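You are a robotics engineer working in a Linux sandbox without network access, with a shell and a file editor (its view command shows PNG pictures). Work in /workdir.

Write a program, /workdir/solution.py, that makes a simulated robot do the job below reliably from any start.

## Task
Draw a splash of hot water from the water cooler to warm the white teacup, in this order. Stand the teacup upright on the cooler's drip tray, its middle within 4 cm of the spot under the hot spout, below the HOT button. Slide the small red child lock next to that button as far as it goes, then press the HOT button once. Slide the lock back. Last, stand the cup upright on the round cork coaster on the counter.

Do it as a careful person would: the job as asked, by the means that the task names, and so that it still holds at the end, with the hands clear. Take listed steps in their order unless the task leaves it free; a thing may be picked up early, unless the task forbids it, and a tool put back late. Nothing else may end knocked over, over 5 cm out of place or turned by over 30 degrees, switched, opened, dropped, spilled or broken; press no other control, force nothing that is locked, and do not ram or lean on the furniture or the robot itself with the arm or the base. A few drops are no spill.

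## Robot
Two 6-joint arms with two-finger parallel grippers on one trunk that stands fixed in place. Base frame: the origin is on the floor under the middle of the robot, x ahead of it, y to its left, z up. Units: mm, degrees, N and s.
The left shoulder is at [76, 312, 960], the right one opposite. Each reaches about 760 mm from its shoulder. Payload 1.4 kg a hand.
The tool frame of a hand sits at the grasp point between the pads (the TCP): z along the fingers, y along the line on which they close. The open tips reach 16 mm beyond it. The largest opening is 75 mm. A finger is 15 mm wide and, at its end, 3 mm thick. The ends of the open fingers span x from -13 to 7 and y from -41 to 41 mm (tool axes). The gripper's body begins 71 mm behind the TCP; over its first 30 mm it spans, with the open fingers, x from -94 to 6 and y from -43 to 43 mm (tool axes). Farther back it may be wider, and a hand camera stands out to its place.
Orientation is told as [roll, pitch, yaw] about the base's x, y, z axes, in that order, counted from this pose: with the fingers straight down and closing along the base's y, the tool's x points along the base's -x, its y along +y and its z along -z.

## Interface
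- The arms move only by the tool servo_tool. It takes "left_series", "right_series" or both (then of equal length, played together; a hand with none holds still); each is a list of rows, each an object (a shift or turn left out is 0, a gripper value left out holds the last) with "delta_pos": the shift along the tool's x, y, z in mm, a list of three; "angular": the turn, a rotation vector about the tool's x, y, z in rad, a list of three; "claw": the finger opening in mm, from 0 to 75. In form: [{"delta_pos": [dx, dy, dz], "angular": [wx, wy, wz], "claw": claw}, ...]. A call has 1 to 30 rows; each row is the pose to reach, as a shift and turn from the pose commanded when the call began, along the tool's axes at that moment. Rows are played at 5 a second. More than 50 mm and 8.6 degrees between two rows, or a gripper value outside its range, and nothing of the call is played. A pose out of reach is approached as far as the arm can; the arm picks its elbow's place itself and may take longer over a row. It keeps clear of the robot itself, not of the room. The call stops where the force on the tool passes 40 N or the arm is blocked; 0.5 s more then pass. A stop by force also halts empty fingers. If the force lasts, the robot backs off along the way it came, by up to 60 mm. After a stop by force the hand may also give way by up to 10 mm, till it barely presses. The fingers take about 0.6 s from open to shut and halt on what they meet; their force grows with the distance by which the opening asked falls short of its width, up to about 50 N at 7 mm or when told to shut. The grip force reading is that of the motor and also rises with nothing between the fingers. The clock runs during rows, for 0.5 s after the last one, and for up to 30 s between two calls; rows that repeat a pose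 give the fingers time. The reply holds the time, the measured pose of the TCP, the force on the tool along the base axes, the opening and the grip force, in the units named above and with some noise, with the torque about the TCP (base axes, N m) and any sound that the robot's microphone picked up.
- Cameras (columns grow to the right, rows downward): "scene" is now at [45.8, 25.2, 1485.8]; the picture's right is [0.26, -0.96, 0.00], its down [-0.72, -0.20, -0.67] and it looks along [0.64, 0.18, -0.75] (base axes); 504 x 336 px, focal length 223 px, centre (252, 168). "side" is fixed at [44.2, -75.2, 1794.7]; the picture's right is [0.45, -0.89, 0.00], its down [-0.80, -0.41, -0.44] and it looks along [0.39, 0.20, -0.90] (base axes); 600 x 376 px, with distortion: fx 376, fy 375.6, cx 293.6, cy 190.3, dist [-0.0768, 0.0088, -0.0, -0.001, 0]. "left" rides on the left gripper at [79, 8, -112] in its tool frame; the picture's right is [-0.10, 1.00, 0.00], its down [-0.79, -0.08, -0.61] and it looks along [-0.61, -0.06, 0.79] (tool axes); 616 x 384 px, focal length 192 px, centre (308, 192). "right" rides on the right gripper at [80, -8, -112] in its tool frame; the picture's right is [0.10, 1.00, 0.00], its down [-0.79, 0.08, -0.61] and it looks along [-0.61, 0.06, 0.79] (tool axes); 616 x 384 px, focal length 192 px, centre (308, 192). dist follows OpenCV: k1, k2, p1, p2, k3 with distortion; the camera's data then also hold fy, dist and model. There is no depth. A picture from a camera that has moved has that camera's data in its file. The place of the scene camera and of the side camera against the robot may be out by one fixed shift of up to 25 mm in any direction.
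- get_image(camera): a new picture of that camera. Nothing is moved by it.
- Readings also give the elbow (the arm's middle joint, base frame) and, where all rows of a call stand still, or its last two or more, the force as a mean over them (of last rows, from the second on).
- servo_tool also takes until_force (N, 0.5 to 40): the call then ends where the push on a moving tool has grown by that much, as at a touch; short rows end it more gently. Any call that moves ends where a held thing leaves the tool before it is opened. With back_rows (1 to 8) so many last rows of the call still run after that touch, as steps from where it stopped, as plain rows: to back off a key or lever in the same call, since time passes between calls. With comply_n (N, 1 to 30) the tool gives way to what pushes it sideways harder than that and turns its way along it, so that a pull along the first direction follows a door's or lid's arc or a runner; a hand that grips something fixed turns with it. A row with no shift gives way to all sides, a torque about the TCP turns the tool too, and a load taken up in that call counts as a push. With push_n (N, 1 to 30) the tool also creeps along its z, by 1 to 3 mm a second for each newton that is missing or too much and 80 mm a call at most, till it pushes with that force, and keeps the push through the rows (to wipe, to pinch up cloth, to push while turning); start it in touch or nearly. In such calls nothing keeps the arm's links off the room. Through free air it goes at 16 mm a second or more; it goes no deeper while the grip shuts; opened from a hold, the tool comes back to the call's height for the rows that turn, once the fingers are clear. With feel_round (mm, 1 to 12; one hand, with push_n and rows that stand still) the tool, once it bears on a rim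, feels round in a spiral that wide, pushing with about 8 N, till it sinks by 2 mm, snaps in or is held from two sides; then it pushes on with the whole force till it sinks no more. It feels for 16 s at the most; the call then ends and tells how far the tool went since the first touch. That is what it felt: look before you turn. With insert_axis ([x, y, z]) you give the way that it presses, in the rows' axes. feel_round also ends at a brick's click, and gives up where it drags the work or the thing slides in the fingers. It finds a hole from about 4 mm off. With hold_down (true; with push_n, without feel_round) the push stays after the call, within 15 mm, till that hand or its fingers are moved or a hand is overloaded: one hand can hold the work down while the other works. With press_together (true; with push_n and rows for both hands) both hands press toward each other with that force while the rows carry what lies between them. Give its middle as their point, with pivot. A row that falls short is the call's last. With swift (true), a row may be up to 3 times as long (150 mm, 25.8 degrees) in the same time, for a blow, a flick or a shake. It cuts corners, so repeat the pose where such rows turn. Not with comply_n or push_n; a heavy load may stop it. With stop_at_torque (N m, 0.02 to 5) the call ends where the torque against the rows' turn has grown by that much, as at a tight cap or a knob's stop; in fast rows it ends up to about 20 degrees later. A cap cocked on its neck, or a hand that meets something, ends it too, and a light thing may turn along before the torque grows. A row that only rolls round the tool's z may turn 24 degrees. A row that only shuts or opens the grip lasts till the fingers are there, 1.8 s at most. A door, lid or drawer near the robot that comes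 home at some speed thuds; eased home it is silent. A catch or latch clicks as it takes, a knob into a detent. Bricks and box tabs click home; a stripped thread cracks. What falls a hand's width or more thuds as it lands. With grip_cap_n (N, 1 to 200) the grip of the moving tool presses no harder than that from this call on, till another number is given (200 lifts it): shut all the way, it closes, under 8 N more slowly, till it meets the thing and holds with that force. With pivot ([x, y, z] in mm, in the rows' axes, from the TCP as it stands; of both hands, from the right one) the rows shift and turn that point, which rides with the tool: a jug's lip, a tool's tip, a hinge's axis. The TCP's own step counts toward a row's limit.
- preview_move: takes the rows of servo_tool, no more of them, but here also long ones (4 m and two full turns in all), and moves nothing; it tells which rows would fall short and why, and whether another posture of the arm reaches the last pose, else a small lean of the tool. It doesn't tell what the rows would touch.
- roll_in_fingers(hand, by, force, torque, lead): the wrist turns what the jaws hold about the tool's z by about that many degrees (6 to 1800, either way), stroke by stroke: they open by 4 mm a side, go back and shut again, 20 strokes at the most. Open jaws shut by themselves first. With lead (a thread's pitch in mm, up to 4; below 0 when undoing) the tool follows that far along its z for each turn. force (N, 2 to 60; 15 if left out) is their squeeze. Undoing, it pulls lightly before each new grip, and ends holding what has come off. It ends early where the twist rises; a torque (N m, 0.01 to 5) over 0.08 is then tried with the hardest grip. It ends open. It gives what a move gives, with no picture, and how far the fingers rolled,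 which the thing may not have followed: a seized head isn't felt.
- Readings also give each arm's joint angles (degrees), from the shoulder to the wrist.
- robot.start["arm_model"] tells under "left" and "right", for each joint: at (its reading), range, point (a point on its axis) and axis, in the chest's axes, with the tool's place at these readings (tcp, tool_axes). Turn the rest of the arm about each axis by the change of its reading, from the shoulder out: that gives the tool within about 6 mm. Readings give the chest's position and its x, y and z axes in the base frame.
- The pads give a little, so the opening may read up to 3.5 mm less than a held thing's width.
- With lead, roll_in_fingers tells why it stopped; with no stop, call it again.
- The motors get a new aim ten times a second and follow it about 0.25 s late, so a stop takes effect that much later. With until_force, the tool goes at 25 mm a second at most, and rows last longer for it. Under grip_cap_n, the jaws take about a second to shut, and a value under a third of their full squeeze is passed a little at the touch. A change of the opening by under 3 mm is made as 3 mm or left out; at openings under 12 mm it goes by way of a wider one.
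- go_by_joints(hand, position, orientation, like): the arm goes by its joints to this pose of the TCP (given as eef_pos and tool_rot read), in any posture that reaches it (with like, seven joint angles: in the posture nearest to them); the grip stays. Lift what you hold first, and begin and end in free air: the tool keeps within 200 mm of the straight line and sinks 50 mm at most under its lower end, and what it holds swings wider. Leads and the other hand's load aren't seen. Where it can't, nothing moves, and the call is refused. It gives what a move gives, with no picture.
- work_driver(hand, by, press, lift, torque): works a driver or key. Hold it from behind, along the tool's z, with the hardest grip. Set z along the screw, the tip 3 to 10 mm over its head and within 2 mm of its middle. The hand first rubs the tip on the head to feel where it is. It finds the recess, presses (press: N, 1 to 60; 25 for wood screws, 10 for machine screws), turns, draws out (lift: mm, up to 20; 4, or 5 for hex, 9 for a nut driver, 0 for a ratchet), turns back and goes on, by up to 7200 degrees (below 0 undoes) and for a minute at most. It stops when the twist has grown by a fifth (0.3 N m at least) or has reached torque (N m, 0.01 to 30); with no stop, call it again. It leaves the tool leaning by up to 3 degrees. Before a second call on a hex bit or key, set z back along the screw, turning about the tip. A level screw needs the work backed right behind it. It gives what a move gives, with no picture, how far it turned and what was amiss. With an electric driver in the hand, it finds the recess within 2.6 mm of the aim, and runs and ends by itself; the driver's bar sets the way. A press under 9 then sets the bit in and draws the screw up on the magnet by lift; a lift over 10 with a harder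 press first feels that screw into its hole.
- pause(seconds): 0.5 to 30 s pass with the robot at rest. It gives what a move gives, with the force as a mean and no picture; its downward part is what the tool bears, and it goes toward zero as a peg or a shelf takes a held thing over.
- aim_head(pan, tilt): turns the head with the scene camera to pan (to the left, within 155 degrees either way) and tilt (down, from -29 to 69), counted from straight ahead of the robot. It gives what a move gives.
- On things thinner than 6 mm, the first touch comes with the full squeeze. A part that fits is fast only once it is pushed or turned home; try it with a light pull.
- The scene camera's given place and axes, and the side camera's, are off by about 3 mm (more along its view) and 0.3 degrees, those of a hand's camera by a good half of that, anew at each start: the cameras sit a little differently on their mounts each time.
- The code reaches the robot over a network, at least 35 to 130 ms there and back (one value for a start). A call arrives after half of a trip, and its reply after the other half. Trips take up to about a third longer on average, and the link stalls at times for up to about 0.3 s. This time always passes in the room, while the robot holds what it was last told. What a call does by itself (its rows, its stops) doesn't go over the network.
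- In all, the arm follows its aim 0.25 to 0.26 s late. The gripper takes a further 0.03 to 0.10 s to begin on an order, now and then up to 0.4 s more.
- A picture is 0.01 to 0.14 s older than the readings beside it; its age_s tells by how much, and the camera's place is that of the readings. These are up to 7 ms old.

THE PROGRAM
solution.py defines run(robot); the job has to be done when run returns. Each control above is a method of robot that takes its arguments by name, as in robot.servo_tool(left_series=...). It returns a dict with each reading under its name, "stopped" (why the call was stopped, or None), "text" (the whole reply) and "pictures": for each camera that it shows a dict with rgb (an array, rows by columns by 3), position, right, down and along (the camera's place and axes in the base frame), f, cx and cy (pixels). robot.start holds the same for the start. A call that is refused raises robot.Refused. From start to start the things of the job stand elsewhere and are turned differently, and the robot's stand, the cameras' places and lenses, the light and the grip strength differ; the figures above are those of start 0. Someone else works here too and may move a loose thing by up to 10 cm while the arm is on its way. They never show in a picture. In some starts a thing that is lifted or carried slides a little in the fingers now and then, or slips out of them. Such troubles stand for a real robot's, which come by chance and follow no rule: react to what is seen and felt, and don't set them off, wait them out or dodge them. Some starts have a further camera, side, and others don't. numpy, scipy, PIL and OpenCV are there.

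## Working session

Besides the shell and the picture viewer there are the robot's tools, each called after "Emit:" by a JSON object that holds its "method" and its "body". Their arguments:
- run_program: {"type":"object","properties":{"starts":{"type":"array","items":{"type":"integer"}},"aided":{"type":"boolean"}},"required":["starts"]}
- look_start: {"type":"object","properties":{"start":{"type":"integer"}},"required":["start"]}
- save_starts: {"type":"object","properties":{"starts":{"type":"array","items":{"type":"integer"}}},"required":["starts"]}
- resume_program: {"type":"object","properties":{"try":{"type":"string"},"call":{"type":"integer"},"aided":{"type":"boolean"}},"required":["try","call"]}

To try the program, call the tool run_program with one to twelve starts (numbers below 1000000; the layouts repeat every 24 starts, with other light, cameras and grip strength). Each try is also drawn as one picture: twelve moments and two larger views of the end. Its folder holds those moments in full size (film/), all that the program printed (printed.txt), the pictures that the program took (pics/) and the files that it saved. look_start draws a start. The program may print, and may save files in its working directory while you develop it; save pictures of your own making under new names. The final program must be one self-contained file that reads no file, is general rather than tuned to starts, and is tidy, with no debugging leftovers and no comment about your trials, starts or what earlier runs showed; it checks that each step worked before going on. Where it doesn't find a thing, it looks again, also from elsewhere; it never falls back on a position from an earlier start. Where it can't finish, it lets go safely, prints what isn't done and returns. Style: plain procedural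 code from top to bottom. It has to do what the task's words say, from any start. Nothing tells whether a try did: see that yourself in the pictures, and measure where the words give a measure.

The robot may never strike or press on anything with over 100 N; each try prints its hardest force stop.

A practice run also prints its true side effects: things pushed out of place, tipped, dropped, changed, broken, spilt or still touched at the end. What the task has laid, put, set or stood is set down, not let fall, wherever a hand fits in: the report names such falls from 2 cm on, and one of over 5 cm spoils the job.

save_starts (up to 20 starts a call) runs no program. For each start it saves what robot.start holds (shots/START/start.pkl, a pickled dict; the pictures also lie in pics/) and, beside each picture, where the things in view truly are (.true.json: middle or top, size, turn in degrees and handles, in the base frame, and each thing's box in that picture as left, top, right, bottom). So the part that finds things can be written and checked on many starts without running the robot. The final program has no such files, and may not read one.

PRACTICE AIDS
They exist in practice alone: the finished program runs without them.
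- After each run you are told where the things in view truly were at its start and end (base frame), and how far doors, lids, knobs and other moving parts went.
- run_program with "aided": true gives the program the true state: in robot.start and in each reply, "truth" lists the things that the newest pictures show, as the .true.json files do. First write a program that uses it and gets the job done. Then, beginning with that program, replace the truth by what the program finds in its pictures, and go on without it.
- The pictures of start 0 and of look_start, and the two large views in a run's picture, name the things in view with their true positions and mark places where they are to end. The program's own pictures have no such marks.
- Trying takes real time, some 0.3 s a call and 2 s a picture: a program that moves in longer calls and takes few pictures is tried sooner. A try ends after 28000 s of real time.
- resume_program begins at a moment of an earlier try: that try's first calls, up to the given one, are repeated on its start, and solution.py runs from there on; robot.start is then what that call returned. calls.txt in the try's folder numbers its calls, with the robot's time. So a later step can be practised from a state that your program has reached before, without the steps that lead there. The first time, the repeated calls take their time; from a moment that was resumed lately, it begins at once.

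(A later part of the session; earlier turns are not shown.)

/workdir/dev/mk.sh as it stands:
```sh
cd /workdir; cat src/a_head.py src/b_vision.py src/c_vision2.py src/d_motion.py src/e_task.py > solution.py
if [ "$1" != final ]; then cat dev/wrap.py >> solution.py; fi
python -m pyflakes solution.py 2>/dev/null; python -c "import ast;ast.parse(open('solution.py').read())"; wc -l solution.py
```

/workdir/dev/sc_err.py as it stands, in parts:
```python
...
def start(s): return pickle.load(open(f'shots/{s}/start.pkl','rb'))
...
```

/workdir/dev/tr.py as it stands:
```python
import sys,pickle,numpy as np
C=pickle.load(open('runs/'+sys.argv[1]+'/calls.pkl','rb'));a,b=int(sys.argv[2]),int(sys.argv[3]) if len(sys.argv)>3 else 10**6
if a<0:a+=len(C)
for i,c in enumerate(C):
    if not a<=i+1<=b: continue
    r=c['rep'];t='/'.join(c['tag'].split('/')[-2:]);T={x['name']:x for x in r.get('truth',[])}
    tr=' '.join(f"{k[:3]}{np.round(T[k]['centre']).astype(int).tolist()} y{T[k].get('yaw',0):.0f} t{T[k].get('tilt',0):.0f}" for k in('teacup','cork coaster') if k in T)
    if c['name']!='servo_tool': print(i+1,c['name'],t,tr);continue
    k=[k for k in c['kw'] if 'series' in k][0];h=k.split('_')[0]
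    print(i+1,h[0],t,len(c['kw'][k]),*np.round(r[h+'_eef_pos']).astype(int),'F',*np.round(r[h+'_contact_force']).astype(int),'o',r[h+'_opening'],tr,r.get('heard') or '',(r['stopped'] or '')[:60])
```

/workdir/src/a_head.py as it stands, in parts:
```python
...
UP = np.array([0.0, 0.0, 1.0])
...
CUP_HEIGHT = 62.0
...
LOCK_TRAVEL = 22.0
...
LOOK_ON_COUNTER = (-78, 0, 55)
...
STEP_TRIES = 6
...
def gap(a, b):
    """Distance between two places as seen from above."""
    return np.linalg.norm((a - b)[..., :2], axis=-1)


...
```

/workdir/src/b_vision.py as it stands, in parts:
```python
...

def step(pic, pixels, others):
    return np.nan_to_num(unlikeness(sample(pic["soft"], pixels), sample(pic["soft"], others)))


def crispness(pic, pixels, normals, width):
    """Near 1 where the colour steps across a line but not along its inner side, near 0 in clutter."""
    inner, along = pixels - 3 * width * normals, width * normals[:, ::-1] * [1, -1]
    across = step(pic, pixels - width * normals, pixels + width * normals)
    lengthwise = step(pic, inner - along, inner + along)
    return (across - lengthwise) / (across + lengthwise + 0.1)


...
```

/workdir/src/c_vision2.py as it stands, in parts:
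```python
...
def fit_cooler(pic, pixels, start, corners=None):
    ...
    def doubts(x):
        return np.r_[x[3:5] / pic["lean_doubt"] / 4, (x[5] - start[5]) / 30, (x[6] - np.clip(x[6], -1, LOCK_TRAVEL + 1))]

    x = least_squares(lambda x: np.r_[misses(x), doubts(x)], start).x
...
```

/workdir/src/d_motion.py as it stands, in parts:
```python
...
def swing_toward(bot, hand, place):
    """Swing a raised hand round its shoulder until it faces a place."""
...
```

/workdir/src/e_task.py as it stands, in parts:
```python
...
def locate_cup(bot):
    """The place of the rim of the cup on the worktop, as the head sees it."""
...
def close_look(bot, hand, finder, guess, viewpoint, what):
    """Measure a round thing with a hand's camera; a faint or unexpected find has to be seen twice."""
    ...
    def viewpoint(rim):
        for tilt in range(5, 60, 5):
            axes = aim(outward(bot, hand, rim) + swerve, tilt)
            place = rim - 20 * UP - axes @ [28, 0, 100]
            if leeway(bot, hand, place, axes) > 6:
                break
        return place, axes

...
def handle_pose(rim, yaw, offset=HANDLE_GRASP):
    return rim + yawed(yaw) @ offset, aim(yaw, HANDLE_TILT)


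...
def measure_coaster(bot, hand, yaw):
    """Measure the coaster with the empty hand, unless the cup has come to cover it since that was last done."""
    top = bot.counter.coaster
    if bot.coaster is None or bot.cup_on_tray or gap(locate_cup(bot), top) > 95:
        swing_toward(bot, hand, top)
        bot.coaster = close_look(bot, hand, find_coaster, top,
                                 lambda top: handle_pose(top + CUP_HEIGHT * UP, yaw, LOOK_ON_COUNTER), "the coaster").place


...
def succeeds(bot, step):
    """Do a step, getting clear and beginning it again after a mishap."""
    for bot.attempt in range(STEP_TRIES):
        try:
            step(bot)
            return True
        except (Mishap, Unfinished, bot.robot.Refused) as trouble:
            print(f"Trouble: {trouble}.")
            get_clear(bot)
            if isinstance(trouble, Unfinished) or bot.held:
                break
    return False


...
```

```bash
cd /workdir; python dev/an2.py '024*'; python dev/tr.py 024_start123 50 130 | cut -c1-170
```

```text
024_123 tilt@release [2] F 14 clicks 0 
024_124 tray true[-17.   1.] seen[-0.  4.] coaster true[-21.  -3.] seen[-9. -4.] tilt@release [2, 12, 15, 21] F 18 clicks 3 
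50 l feel/nudge 1 401 268 967 F 3 2 5 o 4.1 tea[359, 243, 941] y-124 t2 cor[455, 441, 913] y176 t0  
51 l feel/nudge 1 401 269 966 F 2 1 5 o 4.1 tea[359, 243, 941] y-124 t2 cor[455, 441, 913] y176 t0  
52 l feel/nudge 1 401 269 967 F 0 -1 0 o 4.1 tea[359, 243, 941] y-124 t2 cor[455, 441, 913] y176 t0  
53 l set_down/grip 4 401 268 967 F 1 -1 0 o 44.0 tea[360, 243, 941] y-124 t0 cor[455, 441, 913] y176 t0  
54 l turn_cup/move 5 397 269 1031 F -6 -2 -3 o 44.0 tea[360, 243, 941] y-124 t0 cor[455, 441, 913] y176 t0  
55 l close_look/move 11 363 254 1057 F -4 1 -4 o 44.0 tea[360, 243, 941] y-124 t0 cor[455, 441, 913] y176 t0  
56 get_image inspect_cup/close_look tea[360, 243, 941] y-124 t0 cor[455, 441, 913] y176 t0
57 l park/move 4 363 254 1050 F 0 1 0 o 44.0 tea[360, 243, 941] y-124 t0 cor[455, 441, 913] y176 t0  
58 l park/move 6 325 412 1051 F -2 -4 -3 o 44.0 tea[360, 243, 941] y-124 t0 cor[455, 441, 913] y176 t0  
59 l park/move 6 217 521 1050 F 0 -2 0 o 44.0 tea[360, 243, 941] y-124 t0 cor[455, 441, 913] y176 t0  
60 r swing_toward/move 10 345 -285 1058 F -3 0 -4 o 0.0 tea[360, 243, 941] y-124 t0 cor[455, 441, 913] y176 t0  
61 r swing_toward/move 10 204 -47 1056 F -1 0 -2 o 0.0 tea[360, 243, 941] y-124 t0 cor[455, 441, 913] y176 t0  
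62 r take_handle/grip 4 204 -47 1057 F -1 -2 -2 o 75.0 tea[360, 243, 941] y-124 t0 cor[455, 441, 913] y176 t0  
63 r close_look/move 9 319 188 1040 F -4 -9 -4 o 75.0 tea[360, 243, 941] y-124 t0 cor[455, 441, 913] y176 t0  
64 r close_look/move 1 321 190 1038 F 1 1 3 o 75.0 tea[360, 243, 941] y-124 t0 cor[455, 441, 913] y176 t0  
65 r close_look/move 1 322 188 1031 F -1 -1 1 o 75.0 tea[360, 243, 941] y-124 t0 cor[455, 441, 913] y176 t0  
66 get_image sight_before_grasp/close_look tea[360, 243, 941] y-124 t0 cor[455, 441, 913] y176 t0
67 r close_look/move 1 326 182 1014 F 1 5 2 o 75.0 tea[360, 243, 941] y-124 t0 cor[455, 441, 913] y176 t0  
68 r close_look/move 1 329 181 1013 F 3 6 2 o 75.0 tea[360, 243, 941] y-124 t0 cor[455, 441, 913] y176 t0  
69 r close_look/move 1 329 181 1016 F 0 -2 -3 o 75.0 tea[360, 243, 941] y-124 t0 cor[455, 441, 913] y176 t0  
70 get_image sight_before_grasp/close_look tea[360, 243, 941] y-124 t0 cor[455, 441, 913] y176 t0
71 r take_handle/grip 4 329 181 1016 F 2 4 0 o 55.1 tea[360, 243, 941] y-124 t0 cor[455, 441, 913] y176 t0  
72 r take_handle/move 6 344 182 955 F 0 1 2 o 55.1 tea[360, 243, 941] y-124 t0 cor[455, 441, 913] y176 t0  
73 r take_handle/move 2 344 182 941 F -2 -6 0 o 55.1 tea[360, 243, 941] y-124 t0 cor[455, 441, 913] y176 t0  
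74 r take_handle/move 2 351 194 934 F -6 -8 -1 o 55.1 tea[360, 243, 941] y-124 t0 cor[455, 441, 913] y176 t0  
75 r close_on_cup/grip 4 352 194 934 F -1 0 1 o 10.9 tea[362, 244, 942] y-122 t2 cor[455, 441, 913] y176 t0  
76 r take_handle/move 4 345 182 939 F 0 3 -2 o 10.9 tea[356, 232, 943] y-122 t4 cor[455, 441, 913] y176 t0  
77 r take_handle/move 3 343 179 947 F 3 4 -3 o 10.9 tea[356, 228, 950] y-122 t4 cor[455, 441, 913] y176 t0  
78 r take_handle/move 3 346 183 958 F 3 5 -2 o 10.9 tea[358, 232, 964] y-122 t2 cor[455, 441, 913] y176 t0  
79 r fetch_from_counter/take_handle 3 346 183 958 F 1 1 -2 o 11.1 tea[359, 232, 951] y-124 t22 cor[455, 441, 913] y176 t0  
80 r fetch_from_counter/take_handle 2 346 183 958 F 2 2 -3 o 10.9 tea[359, 232, 952] y-124 t22 cor[455, 441, 913] y176 t0  
81 r pass_cooler/move 21 345 65 983 F 0 -1 0 o 0.0 tea[830, 22, 36] y-13 t71 cor[455, 441, 913] y176 t0 thud, thud, thud stopped in row 8 (right hand): the held thing lef
82 l withdraw/grip 4 217 521 1050 F 0 -1 0 o 69.0 tea[846, 28, 29] y-16 t58 cor[455, 441, 913] y176 t0  
83 l park/move 1 216 522 1050 F 2 -1 -2 o 69.0 tea[846, 28, 29] y-16 t58 cor[455, 441, 913] y176 t0  
84 r withdraw/grip 4 345 65 983 F 0 0 1 o 25.0 tea[846, 28, 29] y-16 t58 cor[455, 441, 913] y176 t0  
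85 r withdraw/move 4 347 66 1027 F 0 1 -2 o 25.0 tea[846, 28, 29] y-16 t58 cor[455, 441, 913] y176 t0  
86 r park/move 5 263 -40 1052 F -2 -1 -5 o 25.0 tea[846, 28, 29] y-16 t58 cor[455, 441, 913] y176 t0  
87 r park/move 10 346 -306 1048 F -3 1 -3 o 25.0 tea[846, 28, 29] y-16 t58 cor[455, 441, 913] y176 t0  
88 r park/move 9 220 -522 1048 F 0 1 0 o 25.0 tea[846, 28, 29] y-16 t58 cor[455, 441, 913] y176 t0  
89 l park/move 1 215 522 1050 F 1 1 0 o 69.0 tea[846, 28, 29] y-16 t58 cor[455, 441, 913] y176 t0  
90 r park/move 1 217 -524 1050 F 0 2 -4 o 25.0 tea[846, 28, 29] y-16 t58 cor[455, 441, 913] y176 t0  
91 aim_head locate_cup/search_room tea[846, 28, 29] y-16 t58 cor[455, 441, 913] y176 t0
92 pause locate_cup/search_room tea[846, 28, 29] y-16 t58 cor[455, 441, 913] y176 t0
93 get_image locate_cup/search_room tea[846, 28, 29] y-16 t58 cor[455, 441, 913] y176 t0
94 aim_head locate_cup/search_room tea[846, 28, 29] y-16 t58 cor[455, 441, 913] y176 t0
95 pause locate_cup/search_room tea[846, 28, 29] y-16 t58 cor[455, 441, 913] y176 t0
96 get_image locate_cup/search_room tea[846, 28, 29] y-16 t58 cor[455, 441, 913] y176 t0
97 aim_head locate_cup/search_room tea[846, 28, 29] y-16 t58 cor[455, 441, 913] y176 t0
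98 pause locate_cup/search_room tea[846, 28, 29] y-16 t58 cor[455, 441, 913] y176 t0
99 get_image locate_cup/search_room tea[846, 28, 29] y-16 t58 cor[455, 441, 913] y176 t0
100 aim_head locate_cup/search_room tea[846, 28, 29] y-16 t58 cor[455, 441, 913] y176 t0
101 pause locate_cup/search_room tea[846, 28, 29] y-16 t58 cor[455, 441, 913] y176 t0
102 get_image locate_cup/search_room tea[846, 28, 29] y-16 t58 cor[455, 441, 913] y176 t0
103 aim_head locate_cup/search_room tea[846, 28, 29] y-16 t58 cor[455, 441, 913] y176 t0
104 pause locate_cup/search_room tea[846, 28, 29] y-16 t58 cor[455, 441, 913] y176 t0
105 get_image locate_cup/search_room tea[846, 28, 29] y-16 t58 cor[455, 441, 913] y176 t0
106 aim_head locate_cup/search_room tea[846, 28, 29] y-16 t58 cor[455, 441, 913] y176 t0
107 pause locate_cup/search_room tea[846, 28, 29] y-16 t58 cor[455, 441, 913] y176 t0
108 get_image locate_cup/search_room tea[846, 28, 29] y-16 t58 cor[455, 441, 913] y176 t0
109 l park/move 1 214 520 1049 F 0 -1 -2 o 69.0 tea[846, 28, 29] y-16 t58 cor[455, 441, 913] y176 t0  
110 l park/move 8 322 347 1048 F -4 1 -3 o 69.0 tea[846, 28, 29] y-16 t58 cor[455, 441, 913] y176 t0  
111 r park/move 1 217 -524 1051 F 1 -1 2 o 25.0 tea[846, 28, 29] y-16 t58 cor[455, 441, 913] y176 t0  
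112 r park/move 8 321 -346 1049 F -3 -1 -4 o 25.0 tea[846, 28, 29] y-16 t58 cor[455, 441, 913] y176 t0  
113 aim_head locate_cup/search_room tea[846, 28, 29] y-16 t58 cor[455, 441, 913] y176 t0
114 pause locate_cup/search_room tea[846, 28, 29] y-16 t58 cor[455, 441, 913] y176 t0
115 get_image locate_cup/search_room tea[846, 28, 29] y-16 t58 cor[455, 441, 913] y176 t0
116 aim_head locate_cup/search_room tea[846, 28, 29] y-16 t58 cor[455, 441, 913] y176 t0
117 pause locate_cup/search_room tea[846, 28, 29] y-16 t58 cor[455, 441, 913] y176 t0
118 get_image locate_cup/search_room tea[846, 28, 29] y-16 t58 cor[455, 441, 913] y176 t0
119 aim_head locate_cup/search_room tea[846, 28, 29] y-16 t58 cor[455, 441, 913] y176 t0
120 pause locate_cup/search_room tea[846, 28, 29] y-16 t58 cor[455, 441, 913] y176 t0
121 get_image locate_cup/search_room tea[846, 28, 29] y-16 t58 cor[455, 441, 913] y176 t0
122 aim_head locate_cup/search_room tea[846, 28, 29] y-16 t58 cor[455, 441, 913] y176 t0
123 pause locate_cup/search_room tea[846, 28, 29] y-16 t58 cor[455, 441, 913] y176 t0
124 get_image locate_cup/search_room tea[846, 28, 29] y-16 t58 cor[455, 441, 913] y176 t0
125 aim_head locate_cup/search_room tea[846, 28, 29] y-16 t58 cor[455, 441, 913] y176 t0
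126 pause locate_cup/search_room tea[846, 28, 29] y-16 t58 cor[455, 441, 913] y176 t0
127 get_image locate_cup/search_room tea[846, 28, 29] y-16 t58 cor[455, 441, 913] y176 t0
128 aim_head locate_cup/search_room tea[846, 28, 29] y-16 t58 cor[455, 441, 913] y176 t0
129 pause locate_cup/search_room tea[846, 28, 29] y-16 t58 cor[455, 441, 913] y176 t0
130 get_image locate_cup/search_room tea[846, 28, 29] y-16 t58 cor[455, 441, 913] y176 t0
```

View /workdir/runs/024_start123/film.png

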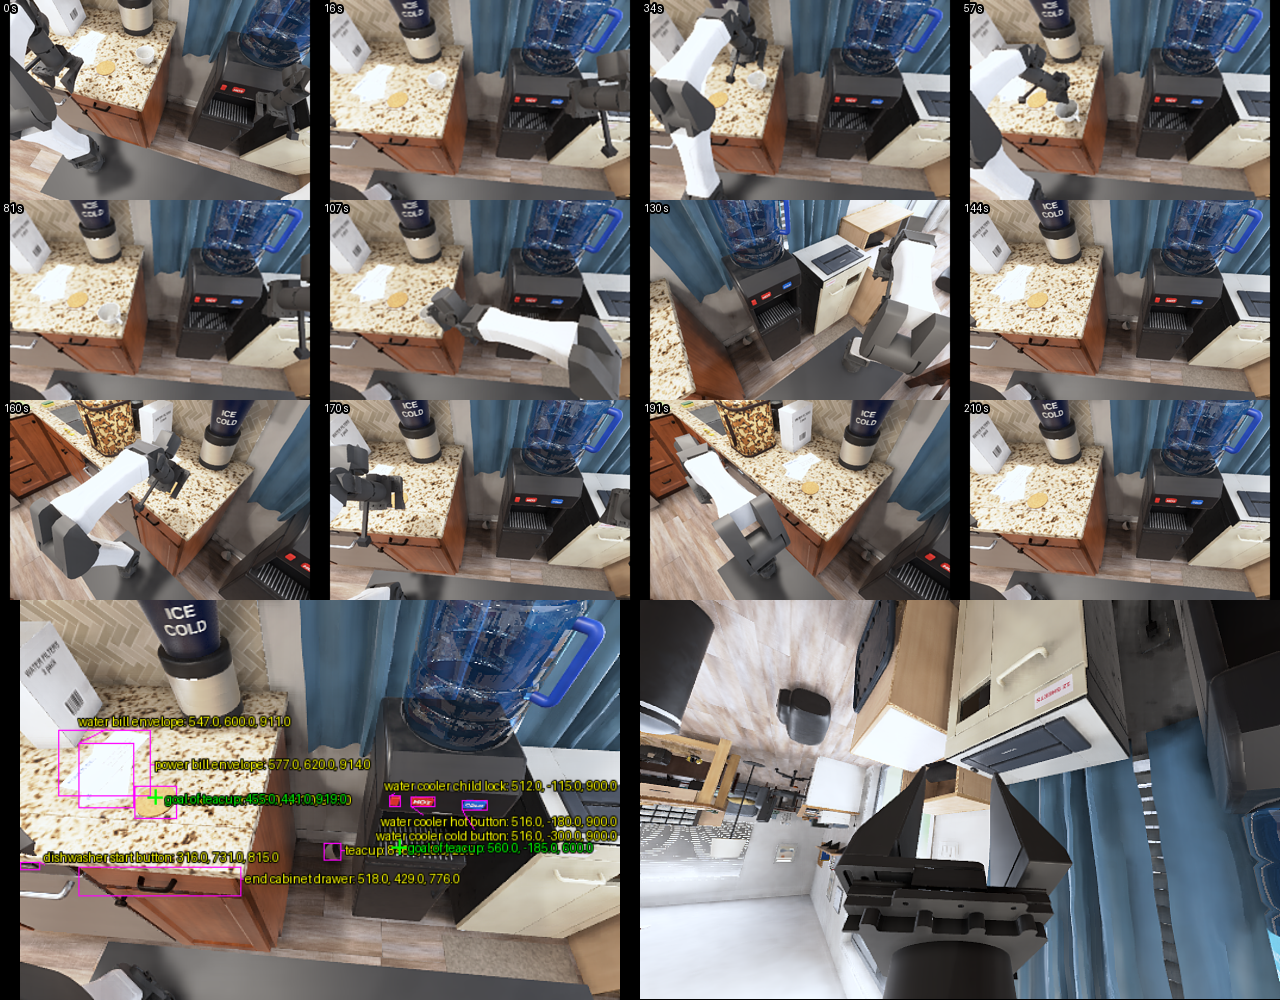

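```bash
cd /workdir && python dev/tr.py 024_start124 -52 400 | cut -c1-130
```

```text
318 l feel/nudge 1 535 247 984 F 6 -1 -2 o 10.5 tea[568, 242, 960] y176 t28 cor[576, 243, 913] y-52 t0  
319 l feel/nudge 1 535 247 982 F 4 -2 -1 o 10.5 tea[567, 242, 959] y176 t27 cor[576, 243, 913] y-52 t0  
320 l feel/nudge 1 534 246 982 F 4 -1 -1 o 10.5 tea[568, 242, 959] y176 t27 cor[576, 243, 913] y-52 t0  
321 l feel/nudge 1 535 246 981 F 4 -2 0 o 10.5 tea[568, 242, 959] y176 t26 cor[576, 243, 913] y-52 t0  
322 l feel/nudge 1 534 246 981 F 4 -1 -1 o 10.5 tea[567, 242, 959] y176 t26 cor[576, 243, 913] y-52 t0  
323 l feel/nudge 1 533 246 980 F 4 -2 0 o 10.5 tea[567, 242, 958] y176 t25 cor[576, 243, 913] y-52 t0  
324 l feel/nudge 1 533 246 980 F 4 0 0 o 10.5 tea[567, 242, 958] y176 t25 cor[576, 243, 913] y-52 t0  
325 l feel/nudge 1 533 246 979 F 3 -1 -2 o 10.5 tea[567, 242, 958] y176 t25 cor[576, 243, 913] y-52 t0  
326 l feel/nudge 1 533 247 978 F 6 -1 0 o 10.5 tea[567, 242, 958] y176 t24 cor[576, 243, 913] y-52 t0  
327 l feel/nudge 1 533 246 978 F 5 0 0 o 10.5 tea[567, 242, 958] y176 t24 cor[576, 243, 913] y-52 t0  
328 l feel/nudge 1 532 246 977 F 7 -1 2 o 10.5 tea[567, 242, 958] y176 t23 cor[576, 243, 913] y-52 t0  
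329 l feel/nudge 1 532 246 977 F 6 -1 2 o 10.5 tea[566, 242, 958] y176 t23 cor[576, 243, 913] y-52 t0  
330 l feel/nudge 1 532 247 976 F 5 -1 1 o 10.5 tea[566, 242, 957] y176 t22 cor[576, 243, 913] y-52 t0  
331 l feel/nudge 1 531 246 976 F 6 0 2 o 10.5 tea[566, 243, 957] y176 t22 cor[576, 243, 913] y-52 t0  
332 l feel/nudge 1 531 247 975 F 5 -2 3 o 10.5 tea[566, 243, 957] y176 t21 cor[576, 243, 913] y-52 t0  
333 l feel/nudge 1 530 246 974 F 4 -1 2 o 10.5 tea[566, 243, 957] y176 t21 cor[576, 243, 913] y-52 t0  
334 l feel/nudge 1 530 246 974 F 4 -1 1 o 10.5 tea[565, 243, 957] y176 t20 cor[576, 243, 913] y-52 t0  
335 l feel/nudge 1 529 247 973 F 4 0 2 o 10.5 tea[565, 243, 957] y176 t20 cor[576, 243, 913] y-52 t0  
336 l feel/nudge 1 529 247 972 F 5 0 3 o 10.5 tea[565, 243, 956] y176 t20 cor[576, 243, 913] y-52 t0  
337 l feel/nudge 1 529 247 972 F 5 -1 3 o 10.5 tea[565, 243, 956] y176 t19 cor[576, 243, 913] y-52 t0  
338 l feel/nudge 1 529 246 971 F 4 0 4 o 10.5 tea[565, 243, 956] y176 t19 cor[576, 243, 913] y-52 t0  
339 l feel/nudge 1 528 247 970 F 4 -1 5 o 10.5 tea[565, 243, 956] y176 t18 cor[576, 243, 913] y-52 t0  
340 l feel/nudge 1 528 247 970 F 3 0 3 o 10.5 tea[564, 243, 956] y176 t18 cor[576, 243, 913] y-52 t0  
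341 l feel/nudge 1 528 246 970 F 3 0 3 o 10.5 tea[564, 243, 956] y176 t17 cor[577, 243, 913] y-52 t0  
342 l feel/nudge 1 528 248 969 F 1 -1 3 o 10.5 tea[564, 243, 955] y176 t17 cor[577, 243, 913] y-52 t0  
343 l feel/nudge 1 527 246 968 F 3 0 4 o 10.5 tea[564, 243, 955] y176 t17 cor[577, 243, 913] y-52 t0  
344 l feel/nudge 1 526 247 968 F 5 -1 4 o 10.5 tea[564, 243, 955] y176 t16 cor[577, 243, 913] y-52 t0  
345 l feel/nudge 1 526 247 967 F 4 0 2 o 10.5 tea[563, 243, 955] y176 t16 cor[577, 243, 913] y-52 t0  
346 l feel/nudge 1 526 247 966 F 2 -1 5 o 10.5 tea[563, 243, 955] y176 t15 cor[577, 243, 913] y-52 t0  
347 l feel/nudge 1 526 246 966 F 2 0 5 o 10.5 tea[563, 243, 954] y176 t15 cor[577, 243, 913] y-52 t0  
348 l feel/nudge 1 525 247 965 F 1 -1 5 o 10.5 tea[563, 243, 954] y176 t14 cor[577, 243, 913] y-52 t0  
349 l feel/nudge 1 525 247 964 F 2 -1 4 o 10.5 tea[563, 243, 954] y176 t14 cor[577, 243, 913] y-52 t0  
350 l feel/nudge 1 525 247 964 F 3 0 4 o 10.5 tea[563, 243, 954] y176 t13 cor[577, 243, 913] y-52 t0  
351 l feel/nudge 1 524 246 963 F 4 0 3 o 10.5 tea[562, 243, 954] y176 t13 cor[577, 243, 913] y-52 t0  
352 l feel/nudge 1 524 248 962 F 2 -1 5 o 10.5 tea[562, 243, 953] y176 t12 cor[577, 243, 913] y-52 t0  
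353 l feel/nudge 1 524 247 962 F 4 -1 5 o 10.5 tea[562, 243, 953] y176 t12 cor[577, 243, 913] y-52 t0  
354 l feel/nudge 1 523 247 961 F 4 -1 4 o 10.5 tea[562, 243, 953] y176 t12 cor[577, 243, 913] y-52 t0  
355 l feel/nudge 1 523 247 960 F 2 -1 4 o 10.5 tea[561, 243, 953] y176 t11 cor[577, 243, 913] y-52 t0  
356 l feel/nudge 1 522 247 960 F 2 0 6 o 10.5 tea[561, 243, 953] y176 t11 cor[577, 243, 913] y-52 t0  
357 l feel/nudge 1 522 248 959 F 4 -1 6 o 10.5 tea[561, 243, 952] y175 t10 cor[577, 243, 913] y-52 t0  
358 l feel/nudge 1 522 247 958 F 3 1 5 o 10.5 tea[560, 243, 952] y175 t10 cor[577, 243, 913] y-52 t0  
359 l feel/nudge 1 521 247 958 F 3 -1 5 o 10.5 tea[560, 243, 952] y175 t10 cor[577, 243, 913] y-52 t0  
360 l feel/nudge 1 521 247 958 F 4 0 8 o 10.5 tea[560, 243, 952] y175 t10 cor[577, 243, 913] y-52 t0  
361 l feel/nudge 1 521 247 958 F 9 -1 9 o 10.5 tea[560, 243, 952] y175 t10 cor[577, 243, 913] y-52 t0  
362 l feel/nudge 6 534 247 974 F -6 0 -2 o 10.5 tea[569, 242, 957] y176 t21 cor[577, 243, 913] y-52 t0  
363 l set_down/grip 4 532 246 969 F -5 -1 -1 o 50.4 tea[563, 239, 952] y-175 t10 cor[577, 243, 913] y-52 t0  
364 l leave_cup/move 4 490 251 971 F 5 0 1 o 50.4 tea[556, 240, 947] y178 t0 cor[577, 243, 913] y-52 t0  
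365 l leave_cup/grip 4 489 250 970 F 3 0 1 o 75.0 tea[556, 240, 947] y178 t0 cor[577, 243, 913] y-52 t0  
366 l close_look/move 3 494 250 1027 F 0 0 -2 o 75.0 tea[556, 240, 947] y178 t0 cor[577, 243, 913] y-52 t0  
367 get_image cup_to_coaster/close_look tea[556, 240, 947] y178 t0 cor[577, 243, 913] y-52 t0
368 l park/move 4 389 261 1051 F -1 -1 -3 o 75.0 tea[556, 240, 947] y178 t0 cor[577, 243, 913] y-52 t0  
369 l park/move 6 326 420 1055 F 2 0 1 o 75.0 tea[556, 240, 947] y178 t0 cor[577, 243, 913] y-52 t0  
370 l park/move 6 212 521 1049 F 0 -1 -1 o 75.0 tea[556, 240, 947] y178 t0 cor[577, 243, 913] y-52 t0  
```

```bash
cd /workdir && python - <<'E'
import re
def sub(p,pairs):
    s=open(p).read()
    for a,b in pairs:
        assert s.count(a)==1,(p,a,s.count(a))
        s=s.replace(a,b)
    open(p,'w').write(s)
sub('src/b_vision.py',[('def step(pic, pixels, others):','def colour_step(pic, pixels, others):'),
 ('across = step(pic,','across = colour_step(pic,'),('lengthwise = step(pic,','lengthwise = colour_step(pic,')])
sub('src/c_vision2.py',[('''        return np.r_[x[3:5] / pic["lean_doubt"] / 4, (x[5] - start[5]) / 30, (x[6] - np.clip(x[6], -1, LOCK_TRAVEL + 1))]
''','''        past_stops = x[6] - np.clip(x[6], -1, LOCK_TRAVEL + 1)
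        return np.r_[x[3:5] / pic["lean_doubt"] / 4, (x[5] - start[5]) / 30, past_stops]
''')])
sub('src/e_task.py',[('''    top = bot.counter.coaster
    if bot.coaster is None or bot.cup_on_tray or gap(locate_cup(bot), top) > 95:
        swing_toward(bot, hand, top)
        bot.coaster = close_look(bot, hand, find_coaster, top,
                                 lambda top: handle_pose(top + CUP_HEIGHT * UP, yaw, LOOK_ON_COUNTER), "the coaster").place
''','''    def viewpoint(top):
        return handle_pose(top + CUP_HEIGHT * UP, yaw, LOOK_ON_COUNTER)

    top = bot.counter.coaster
    if bot.coaster is None or bot.cup_on_tray or gap(locate_cup(bot), top) > 95:
        swing_toward(bot, hand, top)
        bot.coaster = close_look(bot, hand, find_coaster, top, viewpoint, "the coaster").place
'''),('''    for bot.attempt in range(STEP_TRIES):
        try:
''','''    for attempt in range(STEP_TRIES):
        bot.attempt = attempt
        try:
''')])
E
sh dev/mk.sh; awk 'length>120{print FILENAME": "FNR": "length}' src/*.py
```

```text
1096 solution.py
```

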